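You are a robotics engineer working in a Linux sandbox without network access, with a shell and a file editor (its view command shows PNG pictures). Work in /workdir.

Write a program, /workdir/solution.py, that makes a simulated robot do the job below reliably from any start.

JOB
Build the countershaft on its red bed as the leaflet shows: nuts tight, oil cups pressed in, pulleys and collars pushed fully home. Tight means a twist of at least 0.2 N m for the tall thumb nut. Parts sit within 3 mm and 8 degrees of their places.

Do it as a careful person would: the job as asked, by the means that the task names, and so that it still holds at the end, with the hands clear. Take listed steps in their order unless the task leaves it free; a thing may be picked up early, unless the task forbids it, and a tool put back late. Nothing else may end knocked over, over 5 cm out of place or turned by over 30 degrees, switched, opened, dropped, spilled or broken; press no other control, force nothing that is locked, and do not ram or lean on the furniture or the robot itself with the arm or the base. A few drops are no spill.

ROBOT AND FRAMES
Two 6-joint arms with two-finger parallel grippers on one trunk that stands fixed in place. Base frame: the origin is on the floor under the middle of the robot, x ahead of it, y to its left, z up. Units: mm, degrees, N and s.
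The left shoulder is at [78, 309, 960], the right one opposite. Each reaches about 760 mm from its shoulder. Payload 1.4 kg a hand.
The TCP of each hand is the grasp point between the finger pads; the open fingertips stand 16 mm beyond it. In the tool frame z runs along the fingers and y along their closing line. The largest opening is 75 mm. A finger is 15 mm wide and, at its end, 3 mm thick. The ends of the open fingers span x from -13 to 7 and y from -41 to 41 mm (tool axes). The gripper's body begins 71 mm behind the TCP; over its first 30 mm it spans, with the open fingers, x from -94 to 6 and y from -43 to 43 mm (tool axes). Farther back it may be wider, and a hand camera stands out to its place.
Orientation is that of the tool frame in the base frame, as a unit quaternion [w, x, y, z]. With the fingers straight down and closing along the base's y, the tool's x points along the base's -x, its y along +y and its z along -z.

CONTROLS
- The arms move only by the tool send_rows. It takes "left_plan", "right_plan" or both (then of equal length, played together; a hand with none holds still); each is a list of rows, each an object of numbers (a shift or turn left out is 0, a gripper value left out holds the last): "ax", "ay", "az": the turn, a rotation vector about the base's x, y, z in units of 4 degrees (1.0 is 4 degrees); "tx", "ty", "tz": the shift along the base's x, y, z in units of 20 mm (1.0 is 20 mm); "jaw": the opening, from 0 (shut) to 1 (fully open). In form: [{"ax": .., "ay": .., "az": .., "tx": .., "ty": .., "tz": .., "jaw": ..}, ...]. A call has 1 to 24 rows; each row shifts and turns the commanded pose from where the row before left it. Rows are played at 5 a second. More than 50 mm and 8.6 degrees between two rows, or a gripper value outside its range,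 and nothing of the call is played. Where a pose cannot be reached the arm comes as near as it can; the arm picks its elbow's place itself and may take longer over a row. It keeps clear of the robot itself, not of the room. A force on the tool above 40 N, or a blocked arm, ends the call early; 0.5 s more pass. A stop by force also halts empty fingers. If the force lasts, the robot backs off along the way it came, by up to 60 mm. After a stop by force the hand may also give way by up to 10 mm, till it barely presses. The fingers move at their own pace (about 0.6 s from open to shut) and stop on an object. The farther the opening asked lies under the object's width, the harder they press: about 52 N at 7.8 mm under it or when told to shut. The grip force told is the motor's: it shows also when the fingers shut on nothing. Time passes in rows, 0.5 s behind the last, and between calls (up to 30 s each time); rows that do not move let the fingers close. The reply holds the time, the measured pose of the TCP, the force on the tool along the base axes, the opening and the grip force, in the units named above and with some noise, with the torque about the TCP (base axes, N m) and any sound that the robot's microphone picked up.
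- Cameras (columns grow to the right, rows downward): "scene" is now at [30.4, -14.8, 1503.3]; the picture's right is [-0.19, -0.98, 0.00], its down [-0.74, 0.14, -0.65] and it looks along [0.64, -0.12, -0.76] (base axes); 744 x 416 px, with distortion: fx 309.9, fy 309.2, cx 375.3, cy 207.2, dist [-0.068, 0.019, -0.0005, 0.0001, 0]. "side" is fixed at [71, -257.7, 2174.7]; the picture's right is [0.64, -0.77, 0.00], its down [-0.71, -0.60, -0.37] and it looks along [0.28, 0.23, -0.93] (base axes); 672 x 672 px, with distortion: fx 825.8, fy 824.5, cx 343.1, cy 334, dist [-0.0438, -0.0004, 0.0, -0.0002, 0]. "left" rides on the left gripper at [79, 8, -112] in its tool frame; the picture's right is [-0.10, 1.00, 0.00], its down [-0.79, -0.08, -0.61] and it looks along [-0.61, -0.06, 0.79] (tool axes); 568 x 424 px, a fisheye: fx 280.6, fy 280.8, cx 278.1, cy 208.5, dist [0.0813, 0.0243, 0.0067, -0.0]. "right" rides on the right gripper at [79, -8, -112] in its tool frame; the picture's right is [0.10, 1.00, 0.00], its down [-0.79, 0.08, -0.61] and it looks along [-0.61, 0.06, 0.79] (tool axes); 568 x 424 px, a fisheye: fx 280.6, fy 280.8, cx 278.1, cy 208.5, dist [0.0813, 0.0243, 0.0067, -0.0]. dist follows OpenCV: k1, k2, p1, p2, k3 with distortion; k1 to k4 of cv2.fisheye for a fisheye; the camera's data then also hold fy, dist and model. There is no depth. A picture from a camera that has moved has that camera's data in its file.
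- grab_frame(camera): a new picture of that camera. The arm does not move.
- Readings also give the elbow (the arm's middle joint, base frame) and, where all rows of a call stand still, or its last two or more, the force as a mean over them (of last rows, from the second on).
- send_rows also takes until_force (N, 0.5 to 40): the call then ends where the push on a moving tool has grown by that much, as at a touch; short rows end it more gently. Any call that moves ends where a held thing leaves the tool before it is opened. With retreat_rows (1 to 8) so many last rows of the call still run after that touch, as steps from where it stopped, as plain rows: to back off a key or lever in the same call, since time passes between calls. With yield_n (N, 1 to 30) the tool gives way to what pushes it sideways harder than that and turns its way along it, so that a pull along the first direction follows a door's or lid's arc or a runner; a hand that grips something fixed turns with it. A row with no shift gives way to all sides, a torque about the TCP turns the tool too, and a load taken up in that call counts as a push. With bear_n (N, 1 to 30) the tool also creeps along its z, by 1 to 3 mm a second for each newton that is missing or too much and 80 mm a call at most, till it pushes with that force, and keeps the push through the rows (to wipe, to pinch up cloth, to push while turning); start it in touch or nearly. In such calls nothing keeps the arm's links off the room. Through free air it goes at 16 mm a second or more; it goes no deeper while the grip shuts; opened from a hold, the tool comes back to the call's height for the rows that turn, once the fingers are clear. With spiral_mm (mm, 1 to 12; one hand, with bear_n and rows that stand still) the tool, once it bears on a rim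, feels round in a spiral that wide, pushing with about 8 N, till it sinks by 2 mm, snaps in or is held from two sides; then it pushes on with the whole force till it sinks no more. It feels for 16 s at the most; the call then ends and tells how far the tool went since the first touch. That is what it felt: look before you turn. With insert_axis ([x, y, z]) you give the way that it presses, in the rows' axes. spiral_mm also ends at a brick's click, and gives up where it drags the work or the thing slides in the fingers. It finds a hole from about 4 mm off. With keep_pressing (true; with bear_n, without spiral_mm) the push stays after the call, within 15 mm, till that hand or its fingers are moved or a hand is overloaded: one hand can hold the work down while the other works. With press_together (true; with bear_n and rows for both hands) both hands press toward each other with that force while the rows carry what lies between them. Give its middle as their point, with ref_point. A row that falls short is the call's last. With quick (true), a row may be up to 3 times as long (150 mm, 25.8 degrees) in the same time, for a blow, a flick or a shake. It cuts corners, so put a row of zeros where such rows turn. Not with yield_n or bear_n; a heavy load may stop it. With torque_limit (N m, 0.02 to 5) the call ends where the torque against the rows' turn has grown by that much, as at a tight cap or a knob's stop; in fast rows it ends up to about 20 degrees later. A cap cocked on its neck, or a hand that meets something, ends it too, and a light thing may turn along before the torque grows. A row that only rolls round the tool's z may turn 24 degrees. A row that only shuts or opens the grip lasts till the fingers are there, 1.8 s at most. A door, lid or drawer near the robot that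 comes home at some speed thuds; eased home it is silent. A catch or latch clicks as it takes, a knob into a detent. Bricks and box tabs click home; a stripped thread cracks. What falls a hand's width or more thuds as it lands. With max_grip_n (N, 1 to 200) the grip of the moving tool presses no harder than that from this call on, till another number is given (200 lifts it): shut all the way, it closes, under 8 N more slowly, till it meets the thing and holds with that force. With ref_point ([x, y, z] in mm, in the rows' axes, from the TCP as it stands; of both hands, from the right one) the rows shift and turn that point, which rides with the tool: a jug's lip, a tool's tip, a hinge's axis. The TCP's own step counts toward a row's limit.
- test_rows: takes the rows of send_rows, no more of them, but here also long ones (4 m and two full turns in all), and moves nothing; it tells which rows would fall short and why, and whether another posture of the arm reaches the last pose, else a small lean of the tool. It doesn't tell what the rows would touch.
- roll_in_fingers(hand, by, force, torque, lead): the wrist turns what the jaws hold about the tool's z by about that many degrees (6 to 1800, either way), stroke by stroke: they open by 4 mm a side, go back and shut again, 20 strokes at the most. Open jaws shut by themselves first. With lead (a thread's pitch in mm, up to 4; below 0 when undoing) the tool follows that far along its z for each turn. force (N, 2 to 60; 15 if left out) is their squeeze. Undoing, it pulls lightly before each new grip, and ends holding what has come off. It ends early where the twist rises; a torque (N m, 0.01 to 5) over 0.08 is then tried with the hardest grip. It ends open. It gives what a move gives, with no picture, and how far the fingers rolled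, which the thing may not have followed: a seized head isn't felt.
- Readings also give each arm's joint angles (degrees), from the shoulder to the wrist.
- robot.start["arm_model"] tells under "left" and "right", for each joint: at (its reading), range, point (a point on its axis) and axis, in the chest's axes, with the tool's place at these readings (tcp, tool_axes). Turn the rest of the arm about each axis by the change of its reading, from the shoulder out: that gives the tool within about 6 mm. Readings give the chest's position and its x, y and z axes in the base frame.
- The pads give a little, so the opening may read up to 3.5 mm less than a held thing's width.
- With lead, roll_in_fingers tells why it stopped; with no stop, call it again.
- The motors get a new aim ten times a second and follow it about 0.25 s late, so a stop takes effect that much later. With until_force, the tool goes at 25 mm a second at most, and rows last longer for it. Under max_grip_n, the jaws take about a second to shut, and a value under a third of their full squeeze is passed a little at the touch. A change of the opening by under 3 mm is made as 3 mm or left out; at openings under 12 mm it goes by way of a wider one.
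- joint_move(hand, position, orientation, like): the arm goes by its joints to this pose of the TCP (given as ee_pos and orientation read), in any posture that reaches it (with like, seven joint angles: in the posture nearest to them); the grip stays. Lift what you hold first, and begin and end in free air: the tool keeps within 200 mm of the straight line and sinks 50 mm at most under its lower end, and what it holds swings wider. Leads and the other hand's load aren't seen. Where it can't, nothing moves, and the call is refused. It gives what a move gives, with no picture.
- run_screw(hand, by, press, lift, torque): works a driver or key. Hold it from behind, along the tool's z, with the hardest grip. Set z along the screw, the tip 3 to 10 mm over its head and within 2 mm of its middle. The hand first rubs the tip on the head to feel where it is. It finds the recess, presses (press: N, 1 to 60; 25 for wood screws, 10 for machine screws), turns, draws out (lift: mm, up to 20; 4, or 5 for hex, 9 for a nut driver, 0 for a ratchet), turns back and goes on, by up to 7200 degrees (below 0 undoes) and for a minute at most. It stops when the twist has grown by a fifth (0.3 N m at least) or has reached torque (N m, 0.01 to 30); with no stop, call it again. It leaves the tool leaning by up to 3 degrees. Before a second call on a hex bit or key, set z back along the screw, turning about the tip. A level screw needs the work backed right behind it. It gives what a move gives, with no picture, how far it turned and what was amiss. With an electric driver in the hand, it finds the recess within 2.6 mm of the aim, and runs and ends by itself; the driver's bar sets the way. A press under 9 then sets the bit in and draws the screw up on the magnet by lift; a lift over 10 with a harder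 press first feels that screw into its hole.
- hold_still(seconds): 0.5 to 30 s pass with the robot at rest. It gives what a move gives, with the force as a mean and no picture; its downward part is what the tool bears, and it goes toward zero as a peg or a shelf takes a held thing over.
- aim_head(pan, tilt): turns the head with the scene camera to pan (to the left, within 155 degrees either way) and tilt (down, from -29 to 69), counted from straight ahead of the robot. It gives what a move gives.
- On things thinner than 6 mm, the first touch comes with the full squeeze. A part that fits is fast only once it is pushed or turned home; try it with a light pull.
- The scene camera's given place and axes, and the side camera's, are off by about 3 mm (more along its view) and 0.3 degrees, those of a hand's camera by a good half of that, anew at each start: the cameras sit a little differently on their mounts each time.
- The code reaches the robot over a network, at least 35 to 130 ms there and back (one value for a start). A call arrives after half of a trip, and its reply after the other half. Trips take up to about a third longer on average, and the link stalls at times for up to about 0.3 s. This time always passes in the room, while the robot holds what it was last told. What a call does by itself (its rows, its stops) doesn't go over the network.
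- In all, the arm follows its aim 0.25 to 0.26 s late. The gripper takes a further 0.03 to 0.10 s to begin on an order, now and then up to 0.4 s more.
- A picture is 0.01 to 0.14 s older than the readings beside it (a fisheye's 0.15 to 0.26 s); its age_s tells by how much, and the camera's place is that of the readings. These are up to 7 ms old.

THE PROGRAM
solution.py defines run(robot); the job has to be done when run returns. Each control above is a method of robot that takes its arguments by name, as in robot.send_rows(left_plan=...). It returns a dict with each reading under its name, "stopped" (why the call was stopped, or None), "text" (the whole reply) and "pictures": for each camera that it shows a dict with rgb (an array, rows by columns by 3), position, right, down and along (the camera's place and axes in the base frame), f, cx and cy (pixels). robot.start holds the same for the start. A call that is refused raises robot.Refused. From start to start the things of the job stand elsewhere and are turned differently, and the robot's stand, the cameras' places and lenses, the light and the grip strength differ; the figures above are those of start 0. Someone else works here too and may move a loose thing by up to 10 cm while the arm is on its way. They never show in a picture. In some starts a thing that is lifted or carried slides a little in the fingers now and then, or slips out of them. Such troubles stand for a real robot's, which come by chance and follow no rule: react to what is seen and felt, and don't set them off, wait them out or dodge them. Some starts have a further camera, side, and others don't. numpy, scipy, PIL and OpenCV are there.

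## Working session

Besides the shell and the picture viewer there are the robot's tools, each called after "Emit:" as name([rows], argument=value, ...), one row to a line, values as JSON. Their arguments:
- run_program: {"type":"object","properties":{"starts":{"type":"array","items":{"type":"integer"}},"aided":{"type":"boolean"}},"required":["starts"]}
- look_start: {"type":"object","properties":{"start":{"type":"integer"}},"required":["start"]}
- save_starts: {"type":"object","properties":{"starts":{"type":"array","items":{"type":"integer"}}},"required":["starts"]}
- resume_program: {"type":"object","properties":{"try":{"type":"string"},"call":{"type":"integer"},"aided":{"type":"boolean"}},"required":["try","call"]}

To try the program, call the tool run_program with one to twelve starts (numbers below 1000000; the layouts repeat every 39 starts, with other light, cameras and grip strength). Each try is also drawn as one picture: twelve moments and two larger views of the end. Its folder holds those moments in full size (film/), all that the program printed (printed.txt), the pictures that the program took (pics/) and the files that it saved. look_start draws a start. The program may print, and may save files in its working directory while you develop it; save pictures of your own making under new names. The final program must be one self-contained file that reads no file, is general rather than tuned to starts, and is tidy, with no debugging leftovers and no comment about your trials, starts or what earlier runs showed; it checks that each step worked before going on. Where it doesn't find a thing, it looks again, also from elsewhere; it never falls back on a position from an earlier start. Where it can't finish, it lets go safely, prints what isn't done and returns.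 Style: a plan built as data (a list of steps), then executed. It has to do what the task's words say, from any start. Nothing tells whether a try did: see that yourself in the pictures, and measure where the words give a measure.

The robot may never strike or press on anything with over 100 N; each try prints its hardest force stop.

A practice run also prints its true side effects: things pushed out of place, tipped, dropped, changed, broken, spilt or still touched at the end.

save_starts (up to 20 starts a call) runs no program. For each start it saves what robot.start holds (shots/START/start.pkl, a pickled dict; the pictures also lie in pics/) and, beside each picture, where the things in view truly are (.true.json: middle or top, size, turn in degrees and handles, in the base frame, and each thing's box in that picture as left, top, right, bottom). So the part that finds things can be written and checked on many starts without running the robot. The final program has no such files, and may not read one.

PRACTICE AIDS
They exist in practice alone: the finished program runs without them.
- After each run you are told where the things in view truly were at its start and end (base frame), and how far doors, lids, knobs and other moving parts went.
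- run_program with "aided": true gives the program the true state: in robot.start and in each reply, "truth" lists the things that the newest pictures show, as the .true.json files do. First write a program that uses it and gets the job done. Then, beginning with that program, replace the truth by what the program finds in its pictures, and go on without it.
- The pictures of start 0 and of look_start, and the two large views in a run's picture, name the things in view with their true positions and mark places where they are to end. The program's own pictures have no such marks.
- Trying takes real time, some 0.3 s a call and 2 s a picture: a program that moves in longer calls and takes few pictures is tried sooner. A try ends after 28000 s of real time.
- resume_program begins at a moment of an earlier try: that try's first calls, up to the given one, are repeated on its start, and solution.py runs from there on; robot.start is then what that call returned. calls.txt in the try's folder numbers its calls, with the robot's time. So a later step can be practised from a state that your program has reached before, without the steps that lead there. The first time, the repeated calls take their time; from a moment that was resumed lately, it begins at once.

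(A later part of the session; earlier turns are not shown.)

```bash
cd /workdir && cat src/d_arm.py src/e_kinds.py src/f_world.py
```

```text
# ---------------------------------------------------------------- one arm

OPEN, TIP, PAD = 75., 16., 11.
ROW = np.repeat([20., 4.], 3)
FINGER = np.array([  # along the tool's z: front edge, thickness, back edge
    (15.5, 6.5, 2.6, -6.5), (4, 6.5, 4.7, -17.1), (-3, 6.6, 5.8, -21.7), (-12, 6.7, 7.5, -27.4),
    (-25, 7, 12.6, -35.4), (-40, 7, 18.8, -41), (-55, 8, 25, -50), (-70, 8, 28, -55)])


def finger_edges(opening):
    """Points and tangents on the outlines of both fingers, in the tool frame."""
    z, front, thickness, back = FINGER[:6].T
    at, lines = np.linspace(0, 5, 50), []
    for side in (-1, 1):
        for nodes in ((front, side * (opening / 2 + thickness), z), (back, side * opening / 2 + 0 * z, z)):
            lines.append(np.stack([np.interp(at, range(6), n) for n in nodes], 1))
        lines.append(np.array([(6.5, side * (opening / 2 + y), 16) for y in (.6, .7, .8)]))
    return np.vstack(lines), unit(np.vstack([np.gradient(line, axis=0) for line in lines]))


class Arm:
    """A soft arm. Its joints stop short of their orders by friction. `chain` is the arm as it is read and
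    ordered, `body` the arm as it truly is, learnt from its camera."""
    STIFFNESS = np.radians([80, 80, 80, 10, 10, 10])
    FRICTION = np.array([.3, 1.1, .7, .5, .42, .42])
    FLEX = np.array([.04, .04, .04, .01, .01, .01])
    PLAY = np.array([.14, 0, 0, 0, .07, .06])
    FLAWS = np.array([0, 1, 0, 0, 0, 0, 0, 0, 0, 0, -.9, 0, .2, .2, -2.7])
    DOUBT = np.array([.6, .6, .3, 3, 3, 3, 9, 7, 3, .2, .5, .3, .5, .5, 1])
    DRIFT = np.array([.01, .01, .01, .04, .04, .04, .4, .4, .4, 0, 0, 0, 0, 0, 0])

    def __init__(self, robot, hand):
        self.robot, self.hand, self.side = robot, hand, SIDES[hand]
        self.chain = Chain(robot.start, hand)
        self.flaws, self.doubt, self.last_seen = self.FLAWS, np.diag(self.DOUBT ** 2), np.eye(4)
        self.body = self.chain.bent(self.flaws)
        self.snaps, self.trained = 0, False
        self.note(robot.start)
        self.order, self.sent = self.q, self.chain.at(self.q)
        self.lag = np.array([-self.FRICTION, self.FRICTION])
        self.held, self.grip, self.width, self.source, self.load = None, None, 0., None, 0.
        self.find_mount(Picture(robot.start['pictures'][hand]))

    def note(self, reply):
        w, x, y, z = reply[self.hand + '_orientation']
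        read = pose(reply[self.hand + '_ee_pos'], Rotation.from_quat([x, y, z, w]).as_matrix())
        q = np.array(reply[self.hand + '_joint angles'])[Chain.JOINTS]
        T, J = self.chain.forward(q)
        trust = np.repeat([.16, .5], 3)
        self.q = q + np.linalg.solve((J.T * trust) @ J + np.eye(6), J.T @ (trust * gap(T, read)))
        self.opening = reply[self.hand + '_gripper_width']
        self.reply = reply
        self.snaps += reply.get('text', '').count('snap')

    def find_mount(self, picture):
        """Places the camera on the hand by the outlines of the open fingers."""
        M = inv(picture.T) @ self.chain.at(self.q)
        points, tangents = finger_edges(self.opening)
        tangents = tangents @ M[:3, :3].T
        changes = grid(np.arange(-7, 7.1, .5), np.arange(-7, 7.1, .5), (-4, 0, 4), [0], [0], [0])
        M = twist(changes[picture.scan(apply(M, points), tangents, np.eye(4), changes, 1.2).argmax()]) @ M
        for width in (2, 1.5, 1, .7):
            pixels, normals, rate = picture.across(apply(M, points), tangents)
            steps = picture.steps(pixels, normals, 2.5 * width, np.ones(len(points)))
            M = shift(*snap((normals[:, None] @ rate)[:, 0], *steps, width, np.full(3, .2), 0)[0]) @ M
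        self.mount = inv(M)

    def view(self):
        """A new picture of the hand's camera: with the fingers ruled out, and with only the gripper's body."""
        picture = Picture(self.robot.grab_frame(camera=self.hand)['pictures'][self.hand])
        picture.T, picture.free[277:] = self.tool @ self.mount, False
        z, front, thickness, back = FINGER.T
        sections = [np.array([np.c_[x, side * (self.opening / 2 + t), z] for x in (front, back) for t in (0 * z, thickness)])
                    for side in (-1, 1)]
        fingers = picture.cover([apply(inv(self.mount), s[:, k:k + 2].reshape(-1, 3)) for s in sections for k in range(len(z) - 1)])
        return picture.without(ndimage.maximum_filter(fingers, 7)), picture

    @property
    def pads(self):
        """A frame between the pads, with y along their closing line and x level."""
        tool = self.tool
        level = unit(np.cross(tool[:3, 1], UP))
        return pose(apply(tool, (0, 0, PAD)), np.c_[level, tool[:3, 1], np.cross(level, tool[:3, 1])])

    @property
    def carried(self):
        """The pose of the held thing."""
        return self.tool @ self.grip

    @property
    def emptied(self):
        return self.opening < self.width - 4

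    @property
    def pull(self):
        """For each joint, which way its motor draws it, from -1 to 1."""
        return np.clip((self.order - self.q - self.sag - self.lag.mean(0)) / (.6 * self.FRICTION), -1, 1)

    @property
    def joints(self):
        """The joints' angles, allowing for their play and give."""
        return self.q - self.PLAY * self.pull - self.FLEX * (self.order - self.q)

    @property
    def tool(self):
        return self.body.at(self.joints)

    @property
    def sag(self):
        return self.strain(self.load * UP)

    @property
    def eased(self):
        """The order under which the arm bears its load, pushes on nothing and stays where it is."""
        return self.q + self.sag + self.lag.mean(0) + np.array([.7, .3, .3, .3, .6, .6]) * self.FRICTION * self.pull

    def learn(self, tool):
        """Corrects the body by a pose of the tool that was seen."""
        way = min(1, .05 + norm(gap(self.last_seen, tool) * np.repeat([1, 3], 3)) / 100)
        doubt, before = self.doubt + way * np.diag(self.DRIFT ** 2), self.flaws
        for _ in range(3):
            rates = self.body.rates(self.joints)
            gain = doubt @ rates.T @ np.linalg.inv(rates @ doubt @ rates.T + np.diag(np.repeat([.03, .01], 3) ** 2))
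            self.flaws = before + gain @ (gap(self.tool, tool) + rates @ (self.flaws - before))
            self.body = self.chain.bent(self.flaws)
        self.doubt, self.last_seen = doubt - gain @ rates @ doubt, tool

    def strain(self, force, point=None, torque=(0, 0, 0)):
        """How far the orders must lead the joints to exert a force at a point."""
        T, J = self.body.forward(self.q)
        moment = np.cross(np.zeros(3) if point is None else point - T[:3, 3], force) / 1000 + torque
        return (np.degrees(J[:3].T @ force) / 1000 + J[3:].T @ moment) / self.STIFFNESS

    def send(self, orders, openings=()):
        """Plays joint orders, one to a row, or more rows where one would be too long."""
        rows = []
        for k, order in enumerate(orders):
            step = gap(self.sent, self.chain.at(order))
            for between in np.linspace(self.order, order, 2 + int(max(norm(step[:3]) / 45, norm(step[3:]) / 8)))[1:]:
                row = np.round(gap(self.sent, self.chain.at(between)) / ROW * 200) / 200
                row *= not np.array_equal(order, self.order)
                self.sent = moved(self.sent, row * ROW)
                rows.append(dict(zip(('tx', 'ty', 'tz', 'ax', 'ay', 'az'), row.tolist())))
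                if k < len(openings) and openings[k] is not None:
                    rows[-1]['jaw'] = float(np.clip(openings[k] / OPEN, 0, 1))
            self.order = np.array(order)
        for k in range(0, len(rows), 24):
            self.note(self.robot.send_rows(**{self.hand + '_plan': rows[k:k + 24]}))
            if self.reply['stopped']:
                why = self.reply['stopped']
                self.jump(self.chain.at(self.q + self.lag.mean(0)))
                raise Trouble(why)
            if self.held and self.emptied:
                raise Trouble(f'the {self.held.kind} has left the fingers')

    def jump(self, T):
        """Goes to a pose in free air by the joints. From then on the order is known exactly."""
        x, y, z, w = Rotation.from_matrix(T[:3, :3]).as_quat()
        self.note(self.robot.joint_move(hand=self.hand, position=T[:3, 3].tolist(), orientation=[w, x, y, z]))
        self.order, self.sent = self.chain.solve(T, self.q), T

    def posture(self, T, near=None):
        """True joint angles for a pose."""
        q = self.body.solve(T, near)
        if q is None or self.chain.room(q) < 1.5:
            raise Trouble(f'the {self.hand} arm cannot reach {np.round(T[:3, 3])}')
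        return q

    def trace(self, poses):
        """True joint angles from here through the poses."""
        return list(itertools.accumulate(poses, lambda q, T: self.posture(T, q), initial=self.joints))

    def line(self, goals, pace):
        """Poses along straight lines through the goals, easing in and out."""
        poses = [self.tool, *goals]
        steps = [gap(a, b) for a, b in zip(poses, poses[1:])]
        marks = np.cumsum([0] + [max(norm(s[:3]), 5 * norm(s[3:]), .01) for s in steps])
        share = np.linspace(0, 1, 3 + int(1.3 * marks[-1] / pace))[1:]
        for at in marks[-1] * (share - .12 * np.sin(2 * np.pi * share)):
            k = min(np.searchsorted(marks, at), len(steps)) - 1
            yield moved(poses[k], steps[k] * (at - marks[k]) / (marks[k + 1] - marks[k]))

    def lead(self, path):
        """Orders for a path of true joint angles, allowing for friction, play and load."""
        orders, side, anchor = [], self.pull, path[0]
        for q in path[1:]:
            stirs = np.abs(q - anchor) > .05
            side, anchor = np.where(stirs, np.sign(q - anchor), side), np.where(stirs, q, anchor)
            lag = self.lag.mean(0) + side * (self.lag[1] - self.lag[0]) / 2
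            lag += np.degrees(self.chain.forward(q)[1][2]) * self.load / 1000 / self.STIFFNESS
            orders.append(q + self.PLAY * side + (1 + self.FLEX) * lag)
        return orders

    def move(self, *goals, pace=35., opening=None, free=True):
        path = self.trace(self.line(goals, pace))
        orders = self.lead(path)
        self.send(orders + orders[-1:], [opening])
        if free and (np.abs(self.order - self.q - self.sag - self.lag.mean(0)) > 2 * self.FRICTION + 1).any():
            raise Trouble(f'something is in the way of the {self.hand} arm')
        travel = path[-1] - path[-4:][0]
        for k in np.nonzero(free & (np.abs(travel) > self.FRICTION) & (travel * (path[-1] - path[-2]) > 0))[0]:
            end, limit = int(travel[k] > 0), self.FRICTION[k]
            change = np.clip(self.order[k] - self.q[k] - self.sag[k] - self.lag[end, k], -limit, limit)
            self.lag[[end, 1 - end], k] += [.25 * change, .05 * change]

    def reach(self, goal, point=(0, 0, 0), across=1., upright=2., tries=6):
        """Comes to a pose, again and again, till a point of the tool frame is near enough."""
        extra = np.zeros(6)
        for _ in range(tries):
            miss = gap(self.tool @ shift(*point), goal @ shift(*point))
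            if norm(miss[:2]) < across and abs(miss[2]) < upright and norm(miss[3:]) < 2:
                return True
            start, end = self.trace([goal])
            order = self.lead([start, end])[0] + extra * np.sign(end - start)
            self.send([order, order])
            stuck = np.abs(self.joints - start) < np.minimum(.3 * np.abs(end - start) - .03, .1)
            extra = np.where(stuck, extra + .15 * self.FRICTION, 0)
        return False

    def jaws(self, opening):
        self.send([self.eased] * 4, [None, None, None, opening])

    def press(self, force, point, shares=(.25, .5, .75, 1, 1, 1), start=None):
        """Pushes with a point of the hand, rising to the force by shares."""
        start, push = self.order if start is None else start, self.strain(force, point)
        self.send([start + share * push for share in shares])


# ---------------------------------------------------------------- how the parts lie and how they are held

# `twins` turn a thing into itself. `kit` lists how it is laid out: its attitude, its height over the ground and
# what holds it there. `rests` list how else it may lie: its attitude, and the turns from there at which it may
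# be let go to end up so.
Kind = collections.namedtuple('Kind', 'material twins kit weight holds rests', defaults=(0, (), ()))
Hold = collections.namedtuple('Hold', 'cost width T')
LEVEL, ROUND = np.eye(4), range(-180, 180, 5)


def about(axis, angles):
    return np.array([turn(**{axis: a}) for a in angles])


def pinch(point, axes, short=0.):
    """The tool's pose with its fingertips so far short of a point."""
    return shift(*point) @ axes @ shift(z=-TIP - short)


def fan(width, point, short, cost=0., tilts=ROUND, yaw=0.):
    """Holds that lean more or less about the closing line."""
    return [Hold(cost, width, pinch(point, aim(t, yaw), short)) for t in tilts]


def stem(material, weight, width, height, holder, lift, lean):
    """A round part that stands upright and is held by its head."""
    rests = [(turn(x=90), about('x', (-30, 0, 30))), (turn(x=lean), []), (turn(x=180), about('x', (-25, 0)))]
    return Kind(material, about('z', range(0, 360, 15)), [(LEVEL, lift, holder)], weight,
                fan(width, (0, 0, height), -5) + fan(width, (0, 0, height), -2.5, 2), rests)


def ring(kind, material, weight, short):
    """A ring that stands on its edge and is held by its faces, or else by its rim."""
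    radius, half, _ = SHAPES[kind].corners.max(0)
    holds = fan(2 * half, (0, 0, 0), short, tilts=(0, 5)) if short else []
    for depth, cost in ((10, 0), (5, 1), (2.5, 3))[int(half < 8):]:
        holds += fan(2 * radius, (0, half - 1.2, 0), -depth, cost + 8 * bool(short), range(0, 181, 10), -90)
    return Kind(material, WHEEL, [(LEVEL, .3, 'chocks')], weight, holds, [(turn(x=90), about('x', (0, 20)))])


HALF_TURN = about('z', (0, 180))
WHEEL = (about('y', range(0, 360, 10))[:, None] @ HALF_TURN).reshape(-1, 4, 4)
KINDS = {
    'bed': Kind('red', HALF_TURN, [(LEVEL, 0, None)]),
    'tray': Kind('wood', HALF_TURN, [(LEVEL, 0, None)]),
    'rest': Kind('wood', HALF_TURN, [(LEVEL, 0, None)]),
    'shell': Kind('bronze', HALF_TURN, [(LEVEL, 4.4, 'blocks'), (turn(y=180), 0, None)], .3,
                  fan(34.8, (0, 0, -13), -.5, tilts=range(-90, 91, 3)) + fan(34.8, (0, 0, 0), 13.2, tilts=range(117, 244, 3))
                  + fan(35, (0, 0, -2), -5, 6, yaw=90),
                  [(LEVEL, about('y', (0, 50, 95))), (turn(y=180), about('y', (0, 35))), (turn(x=90), about('x', (-12, 0, 12)))]),
    'cap': Kind('red', HALF_TURN, [(LEVEL, 0, None)], 1.2,
                fan(28, (0, 0, 0), 19.5, tilts=range(-69, 70, 3)) + fan(28, (0, 0, 19), -4, 4),
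                [(LEVEL, [LEVEL]), (turn(x=90), []), (turn(y=180), [])]),
    'shaft': Kind('steel', WHEEL, [(LEVEL, 10.5, None)], 5, fan(24, (0, 0, 0), -8, tilts=range(-45, 46, 15), yaw=90),
                  [(LEVEL, [])]),
    'nut': stem('black', .4, 24.6, 23, 'peg', 0, 73.4),
    'oil cup': stem('brass', .2, 16.5, 20, 'socket', 2, 80),
    'spacer': ring('spacer', 'brass', .3, None),
    'collar': ring('collar', 'black', .5, 9.8),
    'vee pulley': ring('vee pulley', 'steel', 2.5, 11.5),
    'flanged pulley': ring('flanged pulley', 'steel', 3.2, 11.5),
}


def standing(kind, axes, lift=0.):
    """The pose of a thing in an attitude with its middle over the origin and its lowest point at a height."""
    x, y, _ = apply(axes, SHAPES[kind].centre)
    return shift(-x, -y, lift - apply(axes, SHAPES[kind].corners)[:, 2].min()) @ axes


def headings(kind, axes, step):
    """The turns about the upright that make a thing in an attitude look different."""
    turns = []
    for yaw in about('z', np.arange(-90, 270, step)):
        if all(angle_between(yaw @ axes, other @ axes @ KINDS[kind].twins).min() > 6 for other in turns):
            turns.append(yaw)
    return turns


# ---------------------------------------------------------------- the bench as it is known

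NEW, STILL = (1.5, 1.5, 0, 0, 0, .7), (.15, .15, 0, 0, 0, .1)
SURE = 1.08
FURNITURE = {'bed': 1, 'tray': 2, 'rest': 1}
WORK_AREA = (395, 770), (-420, 500)


class Relief:
    """How high things stand over the bench, with a margin round them."""
    CORNER, SIZE = np.array([300, -620]), (1300, 600)

    def __init__(self, things, margin=0):
        heights = np.full(self.SIZE, BENCH, np.float32)
        faces = [face for t in things for slab in t.shape.slabs for face in slab.faces(t.T)]
        for corners in sorted(faces, key=lambda c: c[:, 2].max()):
            cv2.fillConvexPoly(heights, np.round(corners[:, :2] - self.CORNER).astype(np.int32), corners[:, 2].max())
        self.heights = cv2.dilate(heights, cv2.getStructuringElement(cv2.MORPH_ELLIPSE, (2 * margin + 1,) * 2))

    def under(self, points):
        u, v = np.clip(np.round(points[..., :2] - self.CORNER), 0, np.array(self.SIZE[::-1]) - 1).astype(int).T
        return self.heights[v, u].T

    def chart(self, step):
        """The points of the work area, by x and y."""
        x, y = (np.arange(*limits, step) for limits in WORK_AREA)
        flat = grid(x, y)
        return np.c_[flat, self.under(flat)].reshape(len(x), len(y), 3)


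class Scene:
    """The things on the bench, and how to find them in pictures."""

    def __init__(self):
        self.things, self.holders = [], []

    def all(self, *kinds):
        return [t for t in self.things if t.kind in kinds]

    def near(self, point, reach, without=None):
        return [t for t in self.things if t is not without and norm(t.middle - point) < t.shape.radius + reach]

    def blockers(self, picture, thing):
        return [picture.solid(t) for t in self.near(thing.middle, thing.shape.radius + 70, thing)]

    def distance(self, points, without=None):
        """How far points are from the bench's top and the things on it, up to 15."""
        near = np.minimum(points[..., 2] - BENCH, 15)
        for thing in self.things + self.holders:
            if thing is not without:
                corners = apply(thing.T, thing.shape.corners)
                close = ((points > corners.min(0) - 15) & (points < corners.max(0) + 15)).all(-1)
                near[close] = np.minimum(near[close], thing.shape.distance(apply(inv(thing.T), points[close])))
        return near

    def colour(self, picture, kind, without=None):
        """How likely each pixel shows a kind's material, and where none of the other things is in the way."""
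        material = KINDS[kind].material
        others = [t for t in self.things if t is not without and (t.kind not in FURNITURE or KINDS[t.kind].material == material)]
        clear = picture.free & ~picture.silhouette(others)
        return picture.stuff(material) * clear, clear

    def evidence(self, pictures, thing):
        """How well a thing's edges and colour agree with the pictures, up to 2. NaN if none shows enough of it."""
        scores = []
        for picture in pictures:
            if picture.free[picture.spots(apply(thing.T, thing.shape.corners))].mean() > .7:
                trial = refine(Thing(thing.kind, thing.T, (1, 1, 0, 0, 0, 1)), [(picture, self.blockers(picture, thing))], (1.5, 1, .7))
                own, (colour, clear) = picture.silhouette([trial]), self.colour(picture, thing.kind, thing)
                if clear[own].sum() > .6 * own.sum() + 30:
                    around = ndimage.maximum_filter(own, 13)
                    scores.append(trial.match + 2 * colour[own].sum() / (clear[own].sum() + colour[around].sum()))
        return sum(scores) / (len(scores) + .03) if scores else np.nan

    def detect(self, picture, kind, ways):
        """Things of a kind that a picture may show besides the known ones, lying in one of the ways given."""
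        radius, size = SHAPES[kind].radius, np.ptp(SHAPES[kind].corners, axis=0).min()
        ground = Relief([] if kind in FURNITURE else self.all(*FURNITURE)).chart(3)
        far = norm(ground - picture.T[:3, 3])
        shown = self.colour(picture, kind)[0][picture.spots(ground.reshape(-1, 3) + min(.7 * size, 25) * UP)]
        density = ndimage.gaussian_filter(shown.reshape(far.shape), radius / 8)
        peaks = (density == ndimage.maximum_filter(density, int(radius / 2))) & (density > .06) & (far < 300 + 12 * radius * (radius > 50))
        span = np.linspace(-1, 1, 21) * (6 + radius / 2.4)
        changes = grid(span, span, [0], [0], [0], np.linspace(-6, 6, 3 if radius < 50 else 5))
        for k in np.argsort(-density[peaks])[:5]:
            for axes, lift, holder in ways:
                things = [Thing(kind, shift(*ground[peaks][k]) @ yaw @ standing(kind, axes, lift), (2, 2, 0, 0, 0, 4), holder)
                          for yaw in headings(kind, axes, 15)]
                blockers = self.blockers(picture, things[0])
                if radius > 50:
                    blur = max(1.3, round(.06 * span[-1] * picture.focal[0] / far[peaks][k]))
                    things = seek(picture, things, changes, blockers, 3, blur)
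                yield from seek(picture, things, changes / (4 if radius > 50 else 1), blockers, 2)

    def candidates(self, picture, kinds, fallen):
        """What a picture may show of some kinds, laid out or else fallen in any way; the likeliest first."""
        found = [(self.evidence([picture], thing), thing) for kind in kinds for thing in
                 self.detect(picture, kind, KINDS[kind].kit + [(axes, 0, None) for axes, _ in KINDS[kind].rests if fallen])]
        return [thing for _, thing in sorted((f for f in found if f[0] > SURE - .2 * fallen), key=lambda f: -f[0])]

    def identify(self, pictures, wanted, fallen=False):
        """Adds as many things of each kind as are wanted, if the pictures show them; gives them."""
        found = [(0, thing) for picture in pictures for thing in self.candidates(picture, wanted, fallen)[:12 if fallen else None]]
        for _, thing in found * fallen:
            leaning = Thing(thing.kind, thing.T, (2, 2, 2, 8, 8, 8))
            found.append((.07, refine(leaning, [(p, self.blockers(p, thing)) for p in pictures], (4, 3, 2, 1.3, .9, .7))))
        scores = np.nan_to_num([self.evidence(pictures, thing) - doubt for doubt, thing in found])
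        added, wanted = [], collections.Counter(wanted)
        for k in np.argsort(-scores):
            thing = found[k][1]
            apart = all(t.shape.distance(apply(inv(t.T), thing.middle)) > 5 and norm(t.middle - thing.middle) > 18 for t in added)
            if apart or fallen and (scores > scores[k]).sum() < 5: print('    cand', thing.kind, round(scores[k], 2), thing.middle.round(1), thing.T[2, :3], found[k][0], 'taken' * bool(apart and scores[k] > SURE and wanted[thing.kind]))  #D
            if scores[k] > SURE and wanted[thing.kind] and apart:
                wanted[thing.kind] -= 1
                thing.loosen(NEW)
                added.append(thing)
        self.things += added
        return added


class Bench(Scene):
    """The scene with the robot at work in it."""

    def __init__(self, robot):
        super().__init__()
        self.robot = robot
        self.arms = {hand: Arm(robot, hand) for hand in SIDES}
        self.placed, self.busy, self.doubtful = {}, None, None

    @property
    def snaps(self):
        return sum(arm.snaps for arm in self.arms.values())

    def loose(self):
        return [t for t in self.things if t.kind not in FURNITURE and t not in self.placed.values()]

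    def unseat(self, thing):
        self.placed = {name: t for name, t in self.placed.items() if t is not thing}

    def lose(self, thing):
        """Strikes out a thing that is not where it was thought to be."""
        self.unseat(thing)
        self.things, self.doubtful = [t for t in self.things if t is not thing], thing.middle

    def glance(self, arm):
        """Takes a picture with the hand's camera, and corrects the arm's body and the things by it. Gives it with
        the fingers ruled out and as it is. Its `match` is 0 if it does not show what is known."""
        picture, bare = arm.view()
        things = self.near(picture.T[:3, 3], 330 if arm.trained else 600)
        held = [(arm.held.shape, inv(arm.mount) @ arm.grip)] if arm.held else []
        for wide in (False, True)[not arm.trained:]:
            if things and picture.match < .62:
                trial, copies = copy.copy(picture), [copy.copy(t) for t in things]
                if wide:
                    register(trial, copies)
                match = fit(trial, copies, held, (2, 2, 2, .6, .6, .6))
                jump = gap(arm.tool, trial.T @ inv(arm.mount))
                if match < .62: print('    fit', wide, round(match, 2), jump.round(1))  #D
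                if match > max(picture.match, .5) and (not arm.trained or norm(jump[:3]) < 12 and norm(jump[3:]) < 2.5):
                    picture.match, bare.T, fitted = match, trial.T, copies
        if picture.match:
            picture.T = bare.T
            arm.learn(picture.T @ inv(arm.mount))
            for thing, other in zip(things, fitted):
                thing.T = other.T
        return picture, bare

    def look(self, arm, slid=(.1, .1, .3, .1, .3, .1)):
        """A glance that has to show what is known, and that also corrects the grip on a held thing."""
        picture, bare = self.glance(arm)
        if not picture.match:
            raise Trouble('the bench does not look as it did')
        if arm.held:
            self.check_grip(arm, bare, slid)
        return picture

    def check_grip(self, arm, picture, slack):
        """Fits the held thing, which can only slide and turn between the pads."""
        thing = arm.held
        thing.T = arm.carried
        thing.loosen(slack, arm.pads)
        blockers = self.blockers(picture, thing)
        best = refine(thing, [(picture, blockers)], (1.3, .9, .7))
        if self.distance(apply(thing.T, thing.shape.corners)).min() > 2:
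            thing.loosen((.3, .1, 1, .1, 1.5, .1), arm.pads)
            guesses = [thing.after([0, 0, 0, 0, angle, 0]) for angle in range(-18, 19, 6)]
            slid = seek(picture, guesses, grid(range(-4, 5), [0], range(-12, 3), [0], (-2, 0, 2), [0]), blockers)[0]
            print('    grip', round(best.match, 2), round(slid.match, 2), untwist(inv(arm.pads) @ slid.T @ thing.pivot).round(1))  #D
            best = slid if slid.match > best.match + .1 else best
        thing.T, thing.match, arm.grip = best.T, best.match, inv(arm.tool) @ best.T
```

```bash
cd /workdir && cat src/g_routes.py src/h_moves.py
```

```text
# ---------------------------------------------------------------- choosing a hand, a hold and a route

SPARE = 14.
# The part is taken at the pose `start` in the hold given. If it cannot go to its seat so, it is set down at `stop`.
Route = collections.namedtuple('Route', 'score arm thing start hold stop')


def hand_points(opening):
    """Points on the fingers, the gripper's body, the camera and the wrist, and the berth that each needs."""
    at = np.r_[np.linspace(0, 2, 7), np.linspace(2.3, 7, 10)]
    z, front, thickness, back = (np.interp(at, range(len(FINGER)), column) for column in FINGER.T)
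    fingers = [np.c_[front + share * (back - front), side * (opening / 2 + t * thickness), z]
               for side in (-1, 1) for share, t in ((0, 0), (0, 1), (.5, 0), (.5, .7), (1, 0), (1, .4))]
    body = grid(np.linspace(-94, 6, 7), np.linspace(-43, 43, 7), (-71, -100))
    camera = [(x, y, z) for x, z in ((62, -112), (79, -95), (96, -112), (79, -135)) for y in (-21, 0, 21)]
    wrist = [np.c_[arc(45, 0, 330, 12, (-44, 0)), np.full(12, z)] for z in (-135, -170, -205)]
    points = np.vstack([*fingers, body, camera, *wrist])
    return points, np.interp(points[:, 2], (-71, -20), (5, 0))


def rate(bench, arm, poses, openings, wanted, moves=(), without=None):
    """Scores tool poses by the arm's ease there and after each of the moves, and by the hand's berth."""
    scores = np.min([arm.body.ease(move @ poses) for move in (LEVEL, *moves)], 0)
    openings = np.broadcast_to(openings, len(poses))
    for opening in np.unique(openings):
        rows = (scores > NEVER) & (openings == opening)
        points, berth = hand_points(opening)
        clear = (bench.distance(apply(poses[rows], points), without) - berth).min(1)
        scores[rows] += np.where(clear > 0, 2 * np.minimum(clear - wanted, 0), NEVER)
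    return scores


def suit(bench, arm, thing, T, spare, wanted, moves=(shift(z=70),), among=True):
    """The tool's poses, by twin and hold, on a part at the pose T, and their scores. Steep fingers are best."""
    _, widths, holds = map(np.array, zip(*KINDS[thing.kind].holds))
    poses = (T @ KINDS[thing.kind].twins)[:, None] @ holds
    tilts = np.degrees(np.arccos(-poses[..., 2, 2].clip(-1, 1)))
    scores, steep = np.full(tilts.shape, NEVER), (tilts < 68) & among
    if steep.any():
        scores[steep] = rate(bench, arm, poses[steep], (widths + 0 * tilts)[steep] + spare, wanted, moves, thing)
    return poses, scores - tilts / 15 - 3 * poses[..., 2, 0].clip(0)


def free_spots(bench, thing):
    """Flat and free places before each arm and between them, and which arms they serve."""
    ground = Relief([t for t in bench.things + bench.holders if t is not thing]).chart(2)
    heights = ground[..., 2]
    flat = (ndimage.morphological_gradient(heights, 3) < 1) & (heights < BENCH + 13)
    room = 2 * ndimage.distance_transform_edt(np.pad(flat, 1))[1:-1, 1:-1]
    middle = bench.placed['bed'].middle[1]
    for side in (1, 0, -1):
        scores = np.where(room > 22, room.clip(0, 40) - norm(ground[..., :2] - (450, middle + 230 * side)) / 10, NEVER)
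        yield ground.reshape(-1, 3)[scores.argmax()], [arm for arm in bench.arms.values() if arm.side * side >= 0]


def stops(bench, thing, ends):
    """For each arm and hold, the best way to go on by setting the part down and taking it anew: its score, and the
    part's pose as it is let go. `ends` are each arm's scores for the holds at the seat."""
    kind, picks, drops = KINDS[thing.kind], [], {arm: [] for arm in ends}
    costs = np.array([hold.cost for hold in kind.holds])
    for (point, arms), (axes, tips) in itertools.product(free_spots(bench, thing), kind.rests):
        for yaw in headings(thing.kind, axes, 45) if len(tips) else ():
            lying = shift(*point) @ yaw @ standing(thing.kind, axes)
            if bench.distance(apply(shift(z=4) @ lying, thing.shape.corners), thing).min() > 2:
                for arm, tip in itertools.product(arms, tips):
                    T = shift(*point) @ yaw @ standing(thing.kind, tip @ axes)
                    scores = suit(bench, arm, thing, T, 10, 2)[1] - angle_between(tip, LEVEL) / 20
                    drops[arm].append((len(picks), scores.max(0), T @ kind.twins[scores.argmax(0)]))
                picks.append({arm: suit(bench, arm, thing, lying, SPARE, 4)[1].max(0) - costs for arm in arms})
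    values, onward = dict(ends), {}
    for _ in range(3 * bool(picks)):
        worth = [max((scores + values[arm]).max() for arm, scores in pick.items()) - 10 for pick in picks]
        for arm in filter(drops.get, ends):
            scores = np.array([worth[k] + there for k, there, _ in drops[arm]])
            onward[arm] = scores.max(0), [drops[arm][k][2][h] for h, k in enumerate(scores.argmax(0))]
            values[arm] = np.maximum(ends[arm], onward[arm][0])
    return onward


def choose_route(bench, seat, whim):
    """The best route for one of the loose parts that fit a seat. With some whim, one of the better ones."""
    things = [t for t in bench.loose() if t.kind == seat.step.kind]
    if not things:
        raise Trouble(f'no {seat.step.kind} is to be found')
    kind, routes = KINDS[seat.step.kind], []
    costs = np.array([hold.cost for hold in kind.holds]) + whim * np.random.default_rng(whim).random(len(kind.holds))

    def offer(arm, thing, onward, ends, tools):
        """Adds the best way of an arm to take a thing and bring it to the end that belongs to the hold."""
        poses, scores = suit(bench, arm, thing, thing.T, SPARE, 4, among=onward > NEVER)
        scores = scores + onward - costs - angle_between(poses, tools) / 40
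        twin, h = np.unravel_index(scores.argmax(), scores.shape)
        across = max(0, -arm.side * (thing.middle - seat.at()[:3, 3])[1]) + max(0, -arm.side * seat.step.at[1, 3])
        hold = kind.holds[h]._replace(T=inv(ends[h]) @ tools[h])
        if scores[twin, h] > NEVER:
            routes.append(Route(scores[twin, h] - across / 50, arm, thing, poses[twin, h] @ inv(hold.T), hold, ends[h]))

    ends, holds = {}, np.array([hold.T for hold in kind.holds])
    for arm in bench.arms.values():
        seated = min(things, key=lambda t: norm(t.middle - seat.at()[:3, 3]))
        poses, scores = suit(bench, arm, seated, seat.at(seat.step.rest), 4, 2, seat.moves())
        ends[arm] = scores.max(0)
        for thing in things:
            offer(arm, thing, ends[arm], [seat.at(seat.step.rest)] * len(holds), poses[scores.argmax(0), range(len(holds))])
    routes = [route._replace(stop=None) for route in routes]
    for thing in () if routes else things:
        for arm, (onward, places) in stops(bench, thing, ends).items():
            offer(arm, thing, onward, places, np.array(places) @ holds)
    if not routes:
        raise Trouble(f'no hand can take the {seat.step.kind} to its place')
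    return max(routes, key=lambda route: route.score)


# ---------------------------------------------------------------- moving about and looking round

def travel(bench, arm, goal, opening=None):
    """Goes up, across over everything, and down to a pose. The other arm makes way first."""
    if bench.busy not in (None, arm):
        park(bench)
    bench.busy = arm
    relief, end = Relief(bench.things + bench.holders, 6), arm.posture(goal)
    points = hand_points(max(arm.opening, opening or 0))[0]
    if arm.held:
        points = np.vstack([points, apply(arm.grip, arm.held.shape.corners)])
    floor = BENCH + 70 * bool(missing(bench))
    count = 3 + int(norm(gap(arm.tool, goal) * np.repeat([1, 3], 3)) / 8)
    poses = np.array([arm.body.at(q) for q in np.linspace(arm.joints, end, count)])
    swept = apply(poses, points)
    clear = (poses[:, 2, 3] + (relief.under(swept).clip(floor) - swept[..., 2]).max(1)).max() + 14
    poses[:, 2, 3] = np.maximum(clear, np.linspace(poses[0, 2, 3], goal[2, 3], count))
    if clear > arm.tool[2, 3] + 5:
        arm.move(poses[0], pace=25)
    if clear > goal[2, 3] + 5:
        arm.move(*poses[1:], opening=opening)
        arm.move(goal, pace=25)
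    else:
        arm.move(*poses[1:-1], goal, opening=opening)


def parking(arm):
    return shift(390, 420 * arm.side, 930) @ aim(15)


def park(bench):
    if bench.busy:
        travel(bench, bench.busy, parking(bench.busy))
        bench.busy = None


def survey(bench, point, distance=210, tilt=0, aside=0, arm=None):
    """Looks at a point past the open fingers, as nearly from the distance and the direction given as will do."""
    arm = arm or bench.arms['left' if point[1] > bench.placed['bed'].middle[1] else 'right']
    yaw = np.degrees(np.arctan2(*(point - arm.chain.points[0])[1::-1])) / 2
    options = grid(range(0, 61, 5), range(-60, 61, 10), range(0, 81, 20))
    poses = np.array([shift(*point) @ aim(t, yaw + a) @ shift(.3 * (distance + d) - 79, 0, 112 - .95 * (distance + d))
                      for t, a, d in options])
    scores = rate(bench, arm, poses, OPEN, 12) - np.abs(options - (tilt, aside * arm.side, 0)) @ (.1, .05, .05)
    scores[poses[:, 2, 3] < BENCH + 100 * bool(missing(bench))] = NEVER
    travel(bench, arm, poses[scores.argmax()], OPEN)
    return bench.glance(arm)[0]


def missing(bench):
    """How many parts of each kind are not accounted for."""
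    known = bench.things + [arm.held for arm in bench.arms.values() if arm.held]
    return collections.Counter(step.kind for step in PLAN) - collections.Counter(t.kind for t in known)


def furniture(bench):
    """The bed, the trays and the shaft's rest as the head's camera shows them, and its picture."""
    park(bench)
    for pan, tilt in ((0, 54), (12, 48), (-12, 60)):
        bench.robot.aim_head(pan=pan, tilt=tilt)
        scene, picture = Scene(), Picture(bench.robot.grab_frame(camera='scene')['pictures']['scene'])
        for kind, count in FURNITURE.items():
            scene.identify([picture], {kind: count})
        if len(scene.things) == sum(FURNITURE.values()):
            break
    return scene, picture


def take_stock(bench):
    """Finds the furniture from the head, and then, from the hands, the parts as they are laid out on it."""
    for arm in bench.arms.values():
        arm.jump(parking(arm))
    bench.things, bench.holders, pictures = furniture(bench)[0].things, [], []
    if not bench.all('bed'):
        raise Trouble('the bed is not in sight')
    bed = bench.placed['bed'] = bench.all('bed')[0]
    bed.T = max(bed.T @ HALF_TURN, key=lambda T: T[0, 0])
    for arm in bench.arms.values():
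        arm.trained = False
        front = np.mean([t.middle for t in bench.all('rest', 'bed') + bench.all('rest')], 0) * (1, 1, 0) + BENCH * UP
        for point, distance, tilt in ((bed.middle + (0, 90 * arm.side, -40), 300, 20), (front, 250, 10)):
            picture = survey(bench, point, distance, tilt, -10, arm)
            arm.trained |= picture.match > 0
        pictures.append(picture)
        for tray in bench.all('tray'):
            if (tray.middle - bed.middle)[1] * arm.side > 0:
                pictures += [survey(bench, tray.middle + (x, 0, 0), 240, arm=arm) for x in (-65, 55)]
    pictures = [p for p in pictures if p.match]
    for thing in bench.identify(pictures, missing(bench)):
        if thing.holder:
            below = Relief(bench.all(*FURNITURE)).under(thing.middle)
            bench.holders.append(Thing(thing.holder, shift(*thing.middle[:2], below) @ turn(z=heading(thing.T))))
    for picture in pictures:
        fit(picture, bench.near(picture.T[:3, 3], 330), [], (2, 2, 2, .6, .6, .6))
    for thing in bench.things:
        thing.loosen(STILL)


def follow_furniture(bench):
    """Checks from the head whether a piece of furniture was moved, and takes along what is on it."""
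    scene, picture = furniture(bench)
    for piece in bench.all(*FURNITURE):
        found = min(scene.all(piece.kind), key=lambda t: norm(t.middle - piece.middle), default=piece)
        T = min(found.T @ HALF_TURN, key=lambda T: angle_between(T, piece.T))
        change = gap(piece.T, T)
        print('  furniture', piece.kind, change.round(1))  #D
        if (12 < norm(change[:3]) or 6 < abs(change[5])) and norm(change[:3]) < 160:
            if not Scene().evidence([picture], piece) > Scene().evidence([picture], found) - .25:
                move, size = T @ inv(piece.T), piece.shape.corners.max(0)[:2]
                riders = [t for t in bench.things + bench.holders if (np.abs(apply(inv(piece.T), t.middle)[:2]) < size).all()]
                for thing in set(riders + list(bench.placed.values()) * (piece.kind == 'bed')):
                    thing.T = move @ thing.T


def search(bench):
    """Checks the loose parts round the place that is in doubt, and looks farther afield for any that are missing."""
    first = bench.placed['bed'].middle if bench.doubtful is None else bench.doubtful
    spots = grid((450, 560, 670), range(-360, 481, 120), [BENCH])
    for point in [np.r_[first[:2], BENCH + 20], *spots[np.argsort(norm(spots - first))]]:
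        picture = survey(bench, point, 230)
        for thing in bench.loose() * bool(picture.match):
            if norm(thing.middle - point) < 150 and bench.evidence([picture], thing) < .9:
                print('  gone', thing.kind, thing.middle, bench.evidence([picture], thing))  #D
                bench.lose(thing)
        hints = bench.candidates(picture, missing(bench), True)
        for aside in (35, -35):
            if hints and missing(bench):
                second = survey(bench, hints[0].middle, 200, 35, aside, bench.busy)
                for thing in bench.identify([picture, second], missing(bench), True):
                    thing.loosen(STILL)
                    hints = [t for t in hints if norm(t.middle - thing.middle) > 25]
        if not missing(bench):
            break
    bench.doubtful = None


# ---------------------------------------------------------------- taking and placing

def take(bench, route):
    """Grips a thing and lifts it a little."""
    arm, thing, hold = route.arm, route.thing, route.hold
    thing.T = route.start
    thing.loosen(STILL)
    travel(bench, arm, thing.T @ hold.T @ shift(z=-35), hold.width + SPARE)
    picture = bench.look(arm)
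    thing.loosen((1, 1, .1, .2, .2, 1.5))
    blockers, span = bench.blockers(picture, thing), np.arange(-7, 7.1)
    there = refine(thing, [(picture, blockers)])
    aside = seek(picture, [thing], grid(span, span, [0], [0], [0], range(-12, 13, 3)), blockers)[0]
    print('  found', round(there.match, 2), gap(thing.T, there.T).round(1), round(aside.match, 2), gap(thing.T, aside.T).round(1))  #D
    if max(there.match, aside.match) < .4:
        bench.lose(thing)
        raise Trouble(f'the {thing.kind} is no longer where it was')
    thing.T = aside.T if aside.match > there.match + .05 else there.T
    thing.loosen((.4, .4, .1, .1, .1, .5))
    arm.move(thing.T @ hold.T @ shift(z=-2.5), pace=12, free=False)
    bench.look(arm)
    ok = arm.reach(thing.T @ hold.T, across=1.5, upright=1, tries=10)
    print('  take', thing.kind, ok, gap(arm.tool, thing.T @ hold.T).round(1), 'c', bench.robot.n)  #D
    arm.jaws(0)
    thing.loosen(STILL)
    bare = bench.glance(arm)[1]
    bench.lose(thing)
    if abs(arm.opening + 1 - hold.width) > 2.5:
        raise Trouble(f'the fingers missed the {thing.kind}')
    pads = shift(z=PAD)
    off = untwist(inv(arm.tool @ pads) @ thing.T @ hold.T @ pads)
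    print('  opening', arm.opening, arm.reply[arm.hand + '_finger_force'], 'off', off.round(1))  #D
    arm.grip = pads @ twist(off * (1, 0, 1, 0, 1, 0)) @ inv(hold.T @ pads)
    arm.held, arm.width, arm.source, arm.load, bench.doubtful = thing, arm.opening, thing.T, KINDS[thing.kind].weight, None
    bench.check_grip(arm, bare, (.7, .2, .1, .2, .3, .2))
    arm.move(shift(z=30) @ arm.tool, pace=12, free=False)
    bench.look(arm, (.2, .15, .7, .3, 1.5, .3))


def let_go(bench, arm, spare=10):
    thing, arm.held, arm.load = arm.held, None, 0.
    thing.T = arm.carried
    thing.loosen(STILL)
    bench.things.append(thing)
    arm.jaws(arm.opening + spare)


def withdraw(arm):
    arm.move(arm.tool @ shift(z=-35), pace=12, free=False)


def set_down(bench, arm, T):
    """Lowers the held thing to a pose and lets go. How it then lies is in doubt."""
    travel(bench, arm, shift(z=12) @ T @ inv(arm.grip))
    bench.glance(arm)
    arm.reach(shift(z=3) @ T @ inv(arm.grip), arm.grip[:3, 3])
    arm.move(T @ inv(arm.grip), pace=6, free=False)
    arm.press(-2 * UP, arm.carried[:3, 3], (.5, 1, 1))
    bench.doubtful = T[:3, 3]
    let_go(bench, arm)
    withdraw(arm)


def peck(bench, arm, seat, aside=0., tries=16):
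    """Brings the held thing in past its rim. No joint turns back within a stroke, so strokes repeat well,
    and each is corrected by where the last one ended. After misses they spread out round the aim."""
    def joints(out, across=0.):
        return arm.posture(pose(aside + across) @ seat.at(out) @ inv(arm.grip))

    def offset():
        out, across = seat.offset(arm.carried)
        return out - rim, across - aside

    rim, way = seat.step.rim, seat.way
    sense = np.where(joints(rim - 3) < joints(rim + 3), -1, 1)
    plane = np.array([unit(np.cross(way, [1, 0, 0])), unit(np.cross(way, np.cross(way, [1, 0, 0])))])
    fix, misses = np.zeros(3), 0
    for attempt in range(tries):
        near = joints(rim + 3.5, fix)
        far = near - sense * np.maximum(sense * (near - joints(rim + 16, fix)), .8)
        if attempt:
            back = shift(*(-way * max(9 - offset()[0], 1))) @ arm.tool
            arm.move(back, arm.body.at(far), pace=12, free=False)
        else:
            travel(bench, arm, arm.body.at(far))
        if not attempt or misses % 3 == 2:
            bench.look(arm)
            if rate(bench, arm, seat.at(seat.step.rest + 1.5)[None] @ inv(arm.grip), arm.opening, 0)[0] == NEVER:
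                raise Trouble(f'the {arm.held.kind} has shifted too far in the fingers')
        target = .5 * np.sqrt(max(misses - 1, 0)) * np.array([np.cos(2.4 * misses), np.sin(2.4 * misses)]) @ plane
        near, end = joints(rim + 3.5, fix + target), joints(rim - 3, fix + target)
        lead = arm.lead([near - sense, near])[0] - near
        arm.send([far + (near - far) * share + lead for share in (.25, .5, .7, .85, .95, 1, 1)])
        out, across = offset()
        print('  air %.1f' % out, across, target)  #D
        if norm(across - target) < 1.1 + .1 * attempt:
            arm.send([q + lead for q in np.linspace(near, end, 4)[1:]])
            start, point = arm.order, arm.carried[:3, 3]
            arm.press(3 * way, point)
            if offset()[0] > -4:
                arm.press(3 * way, point, (1.3, 1.6, 2, 2, 1), start)
            bench.look(arm)
            out, across = offset()
            print('  peck', attempt, round(out, 1), across, 'part', gap(seat.at(), arm.carried))  #D
            if out < -3.2:
                bench.placed[seat.step.name] = arm.held
                return
            misses += 1
        fix -= .8 * (across - target)
    arm.move(shift(*(-12 * way)) @ arm.tool, pace=12, free=False)
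    raise Trouble(f'the {arm.held.kind} does not go in')


def nudge(arm, point, way):
    """Eases the held thing along a way, a little harder each time, till it is level with a point."""
    def out():
        return (point - arm.carried[:3, 3]) @ way

    step = .15
    for _ in range(16):
        before = out()
        if before < .4:
            return
        arm.press(step * way, arm.carried[:3, 3], (1, 1))
        step = min(1.4 * step, .4) if before - out() < .15 else .12
```

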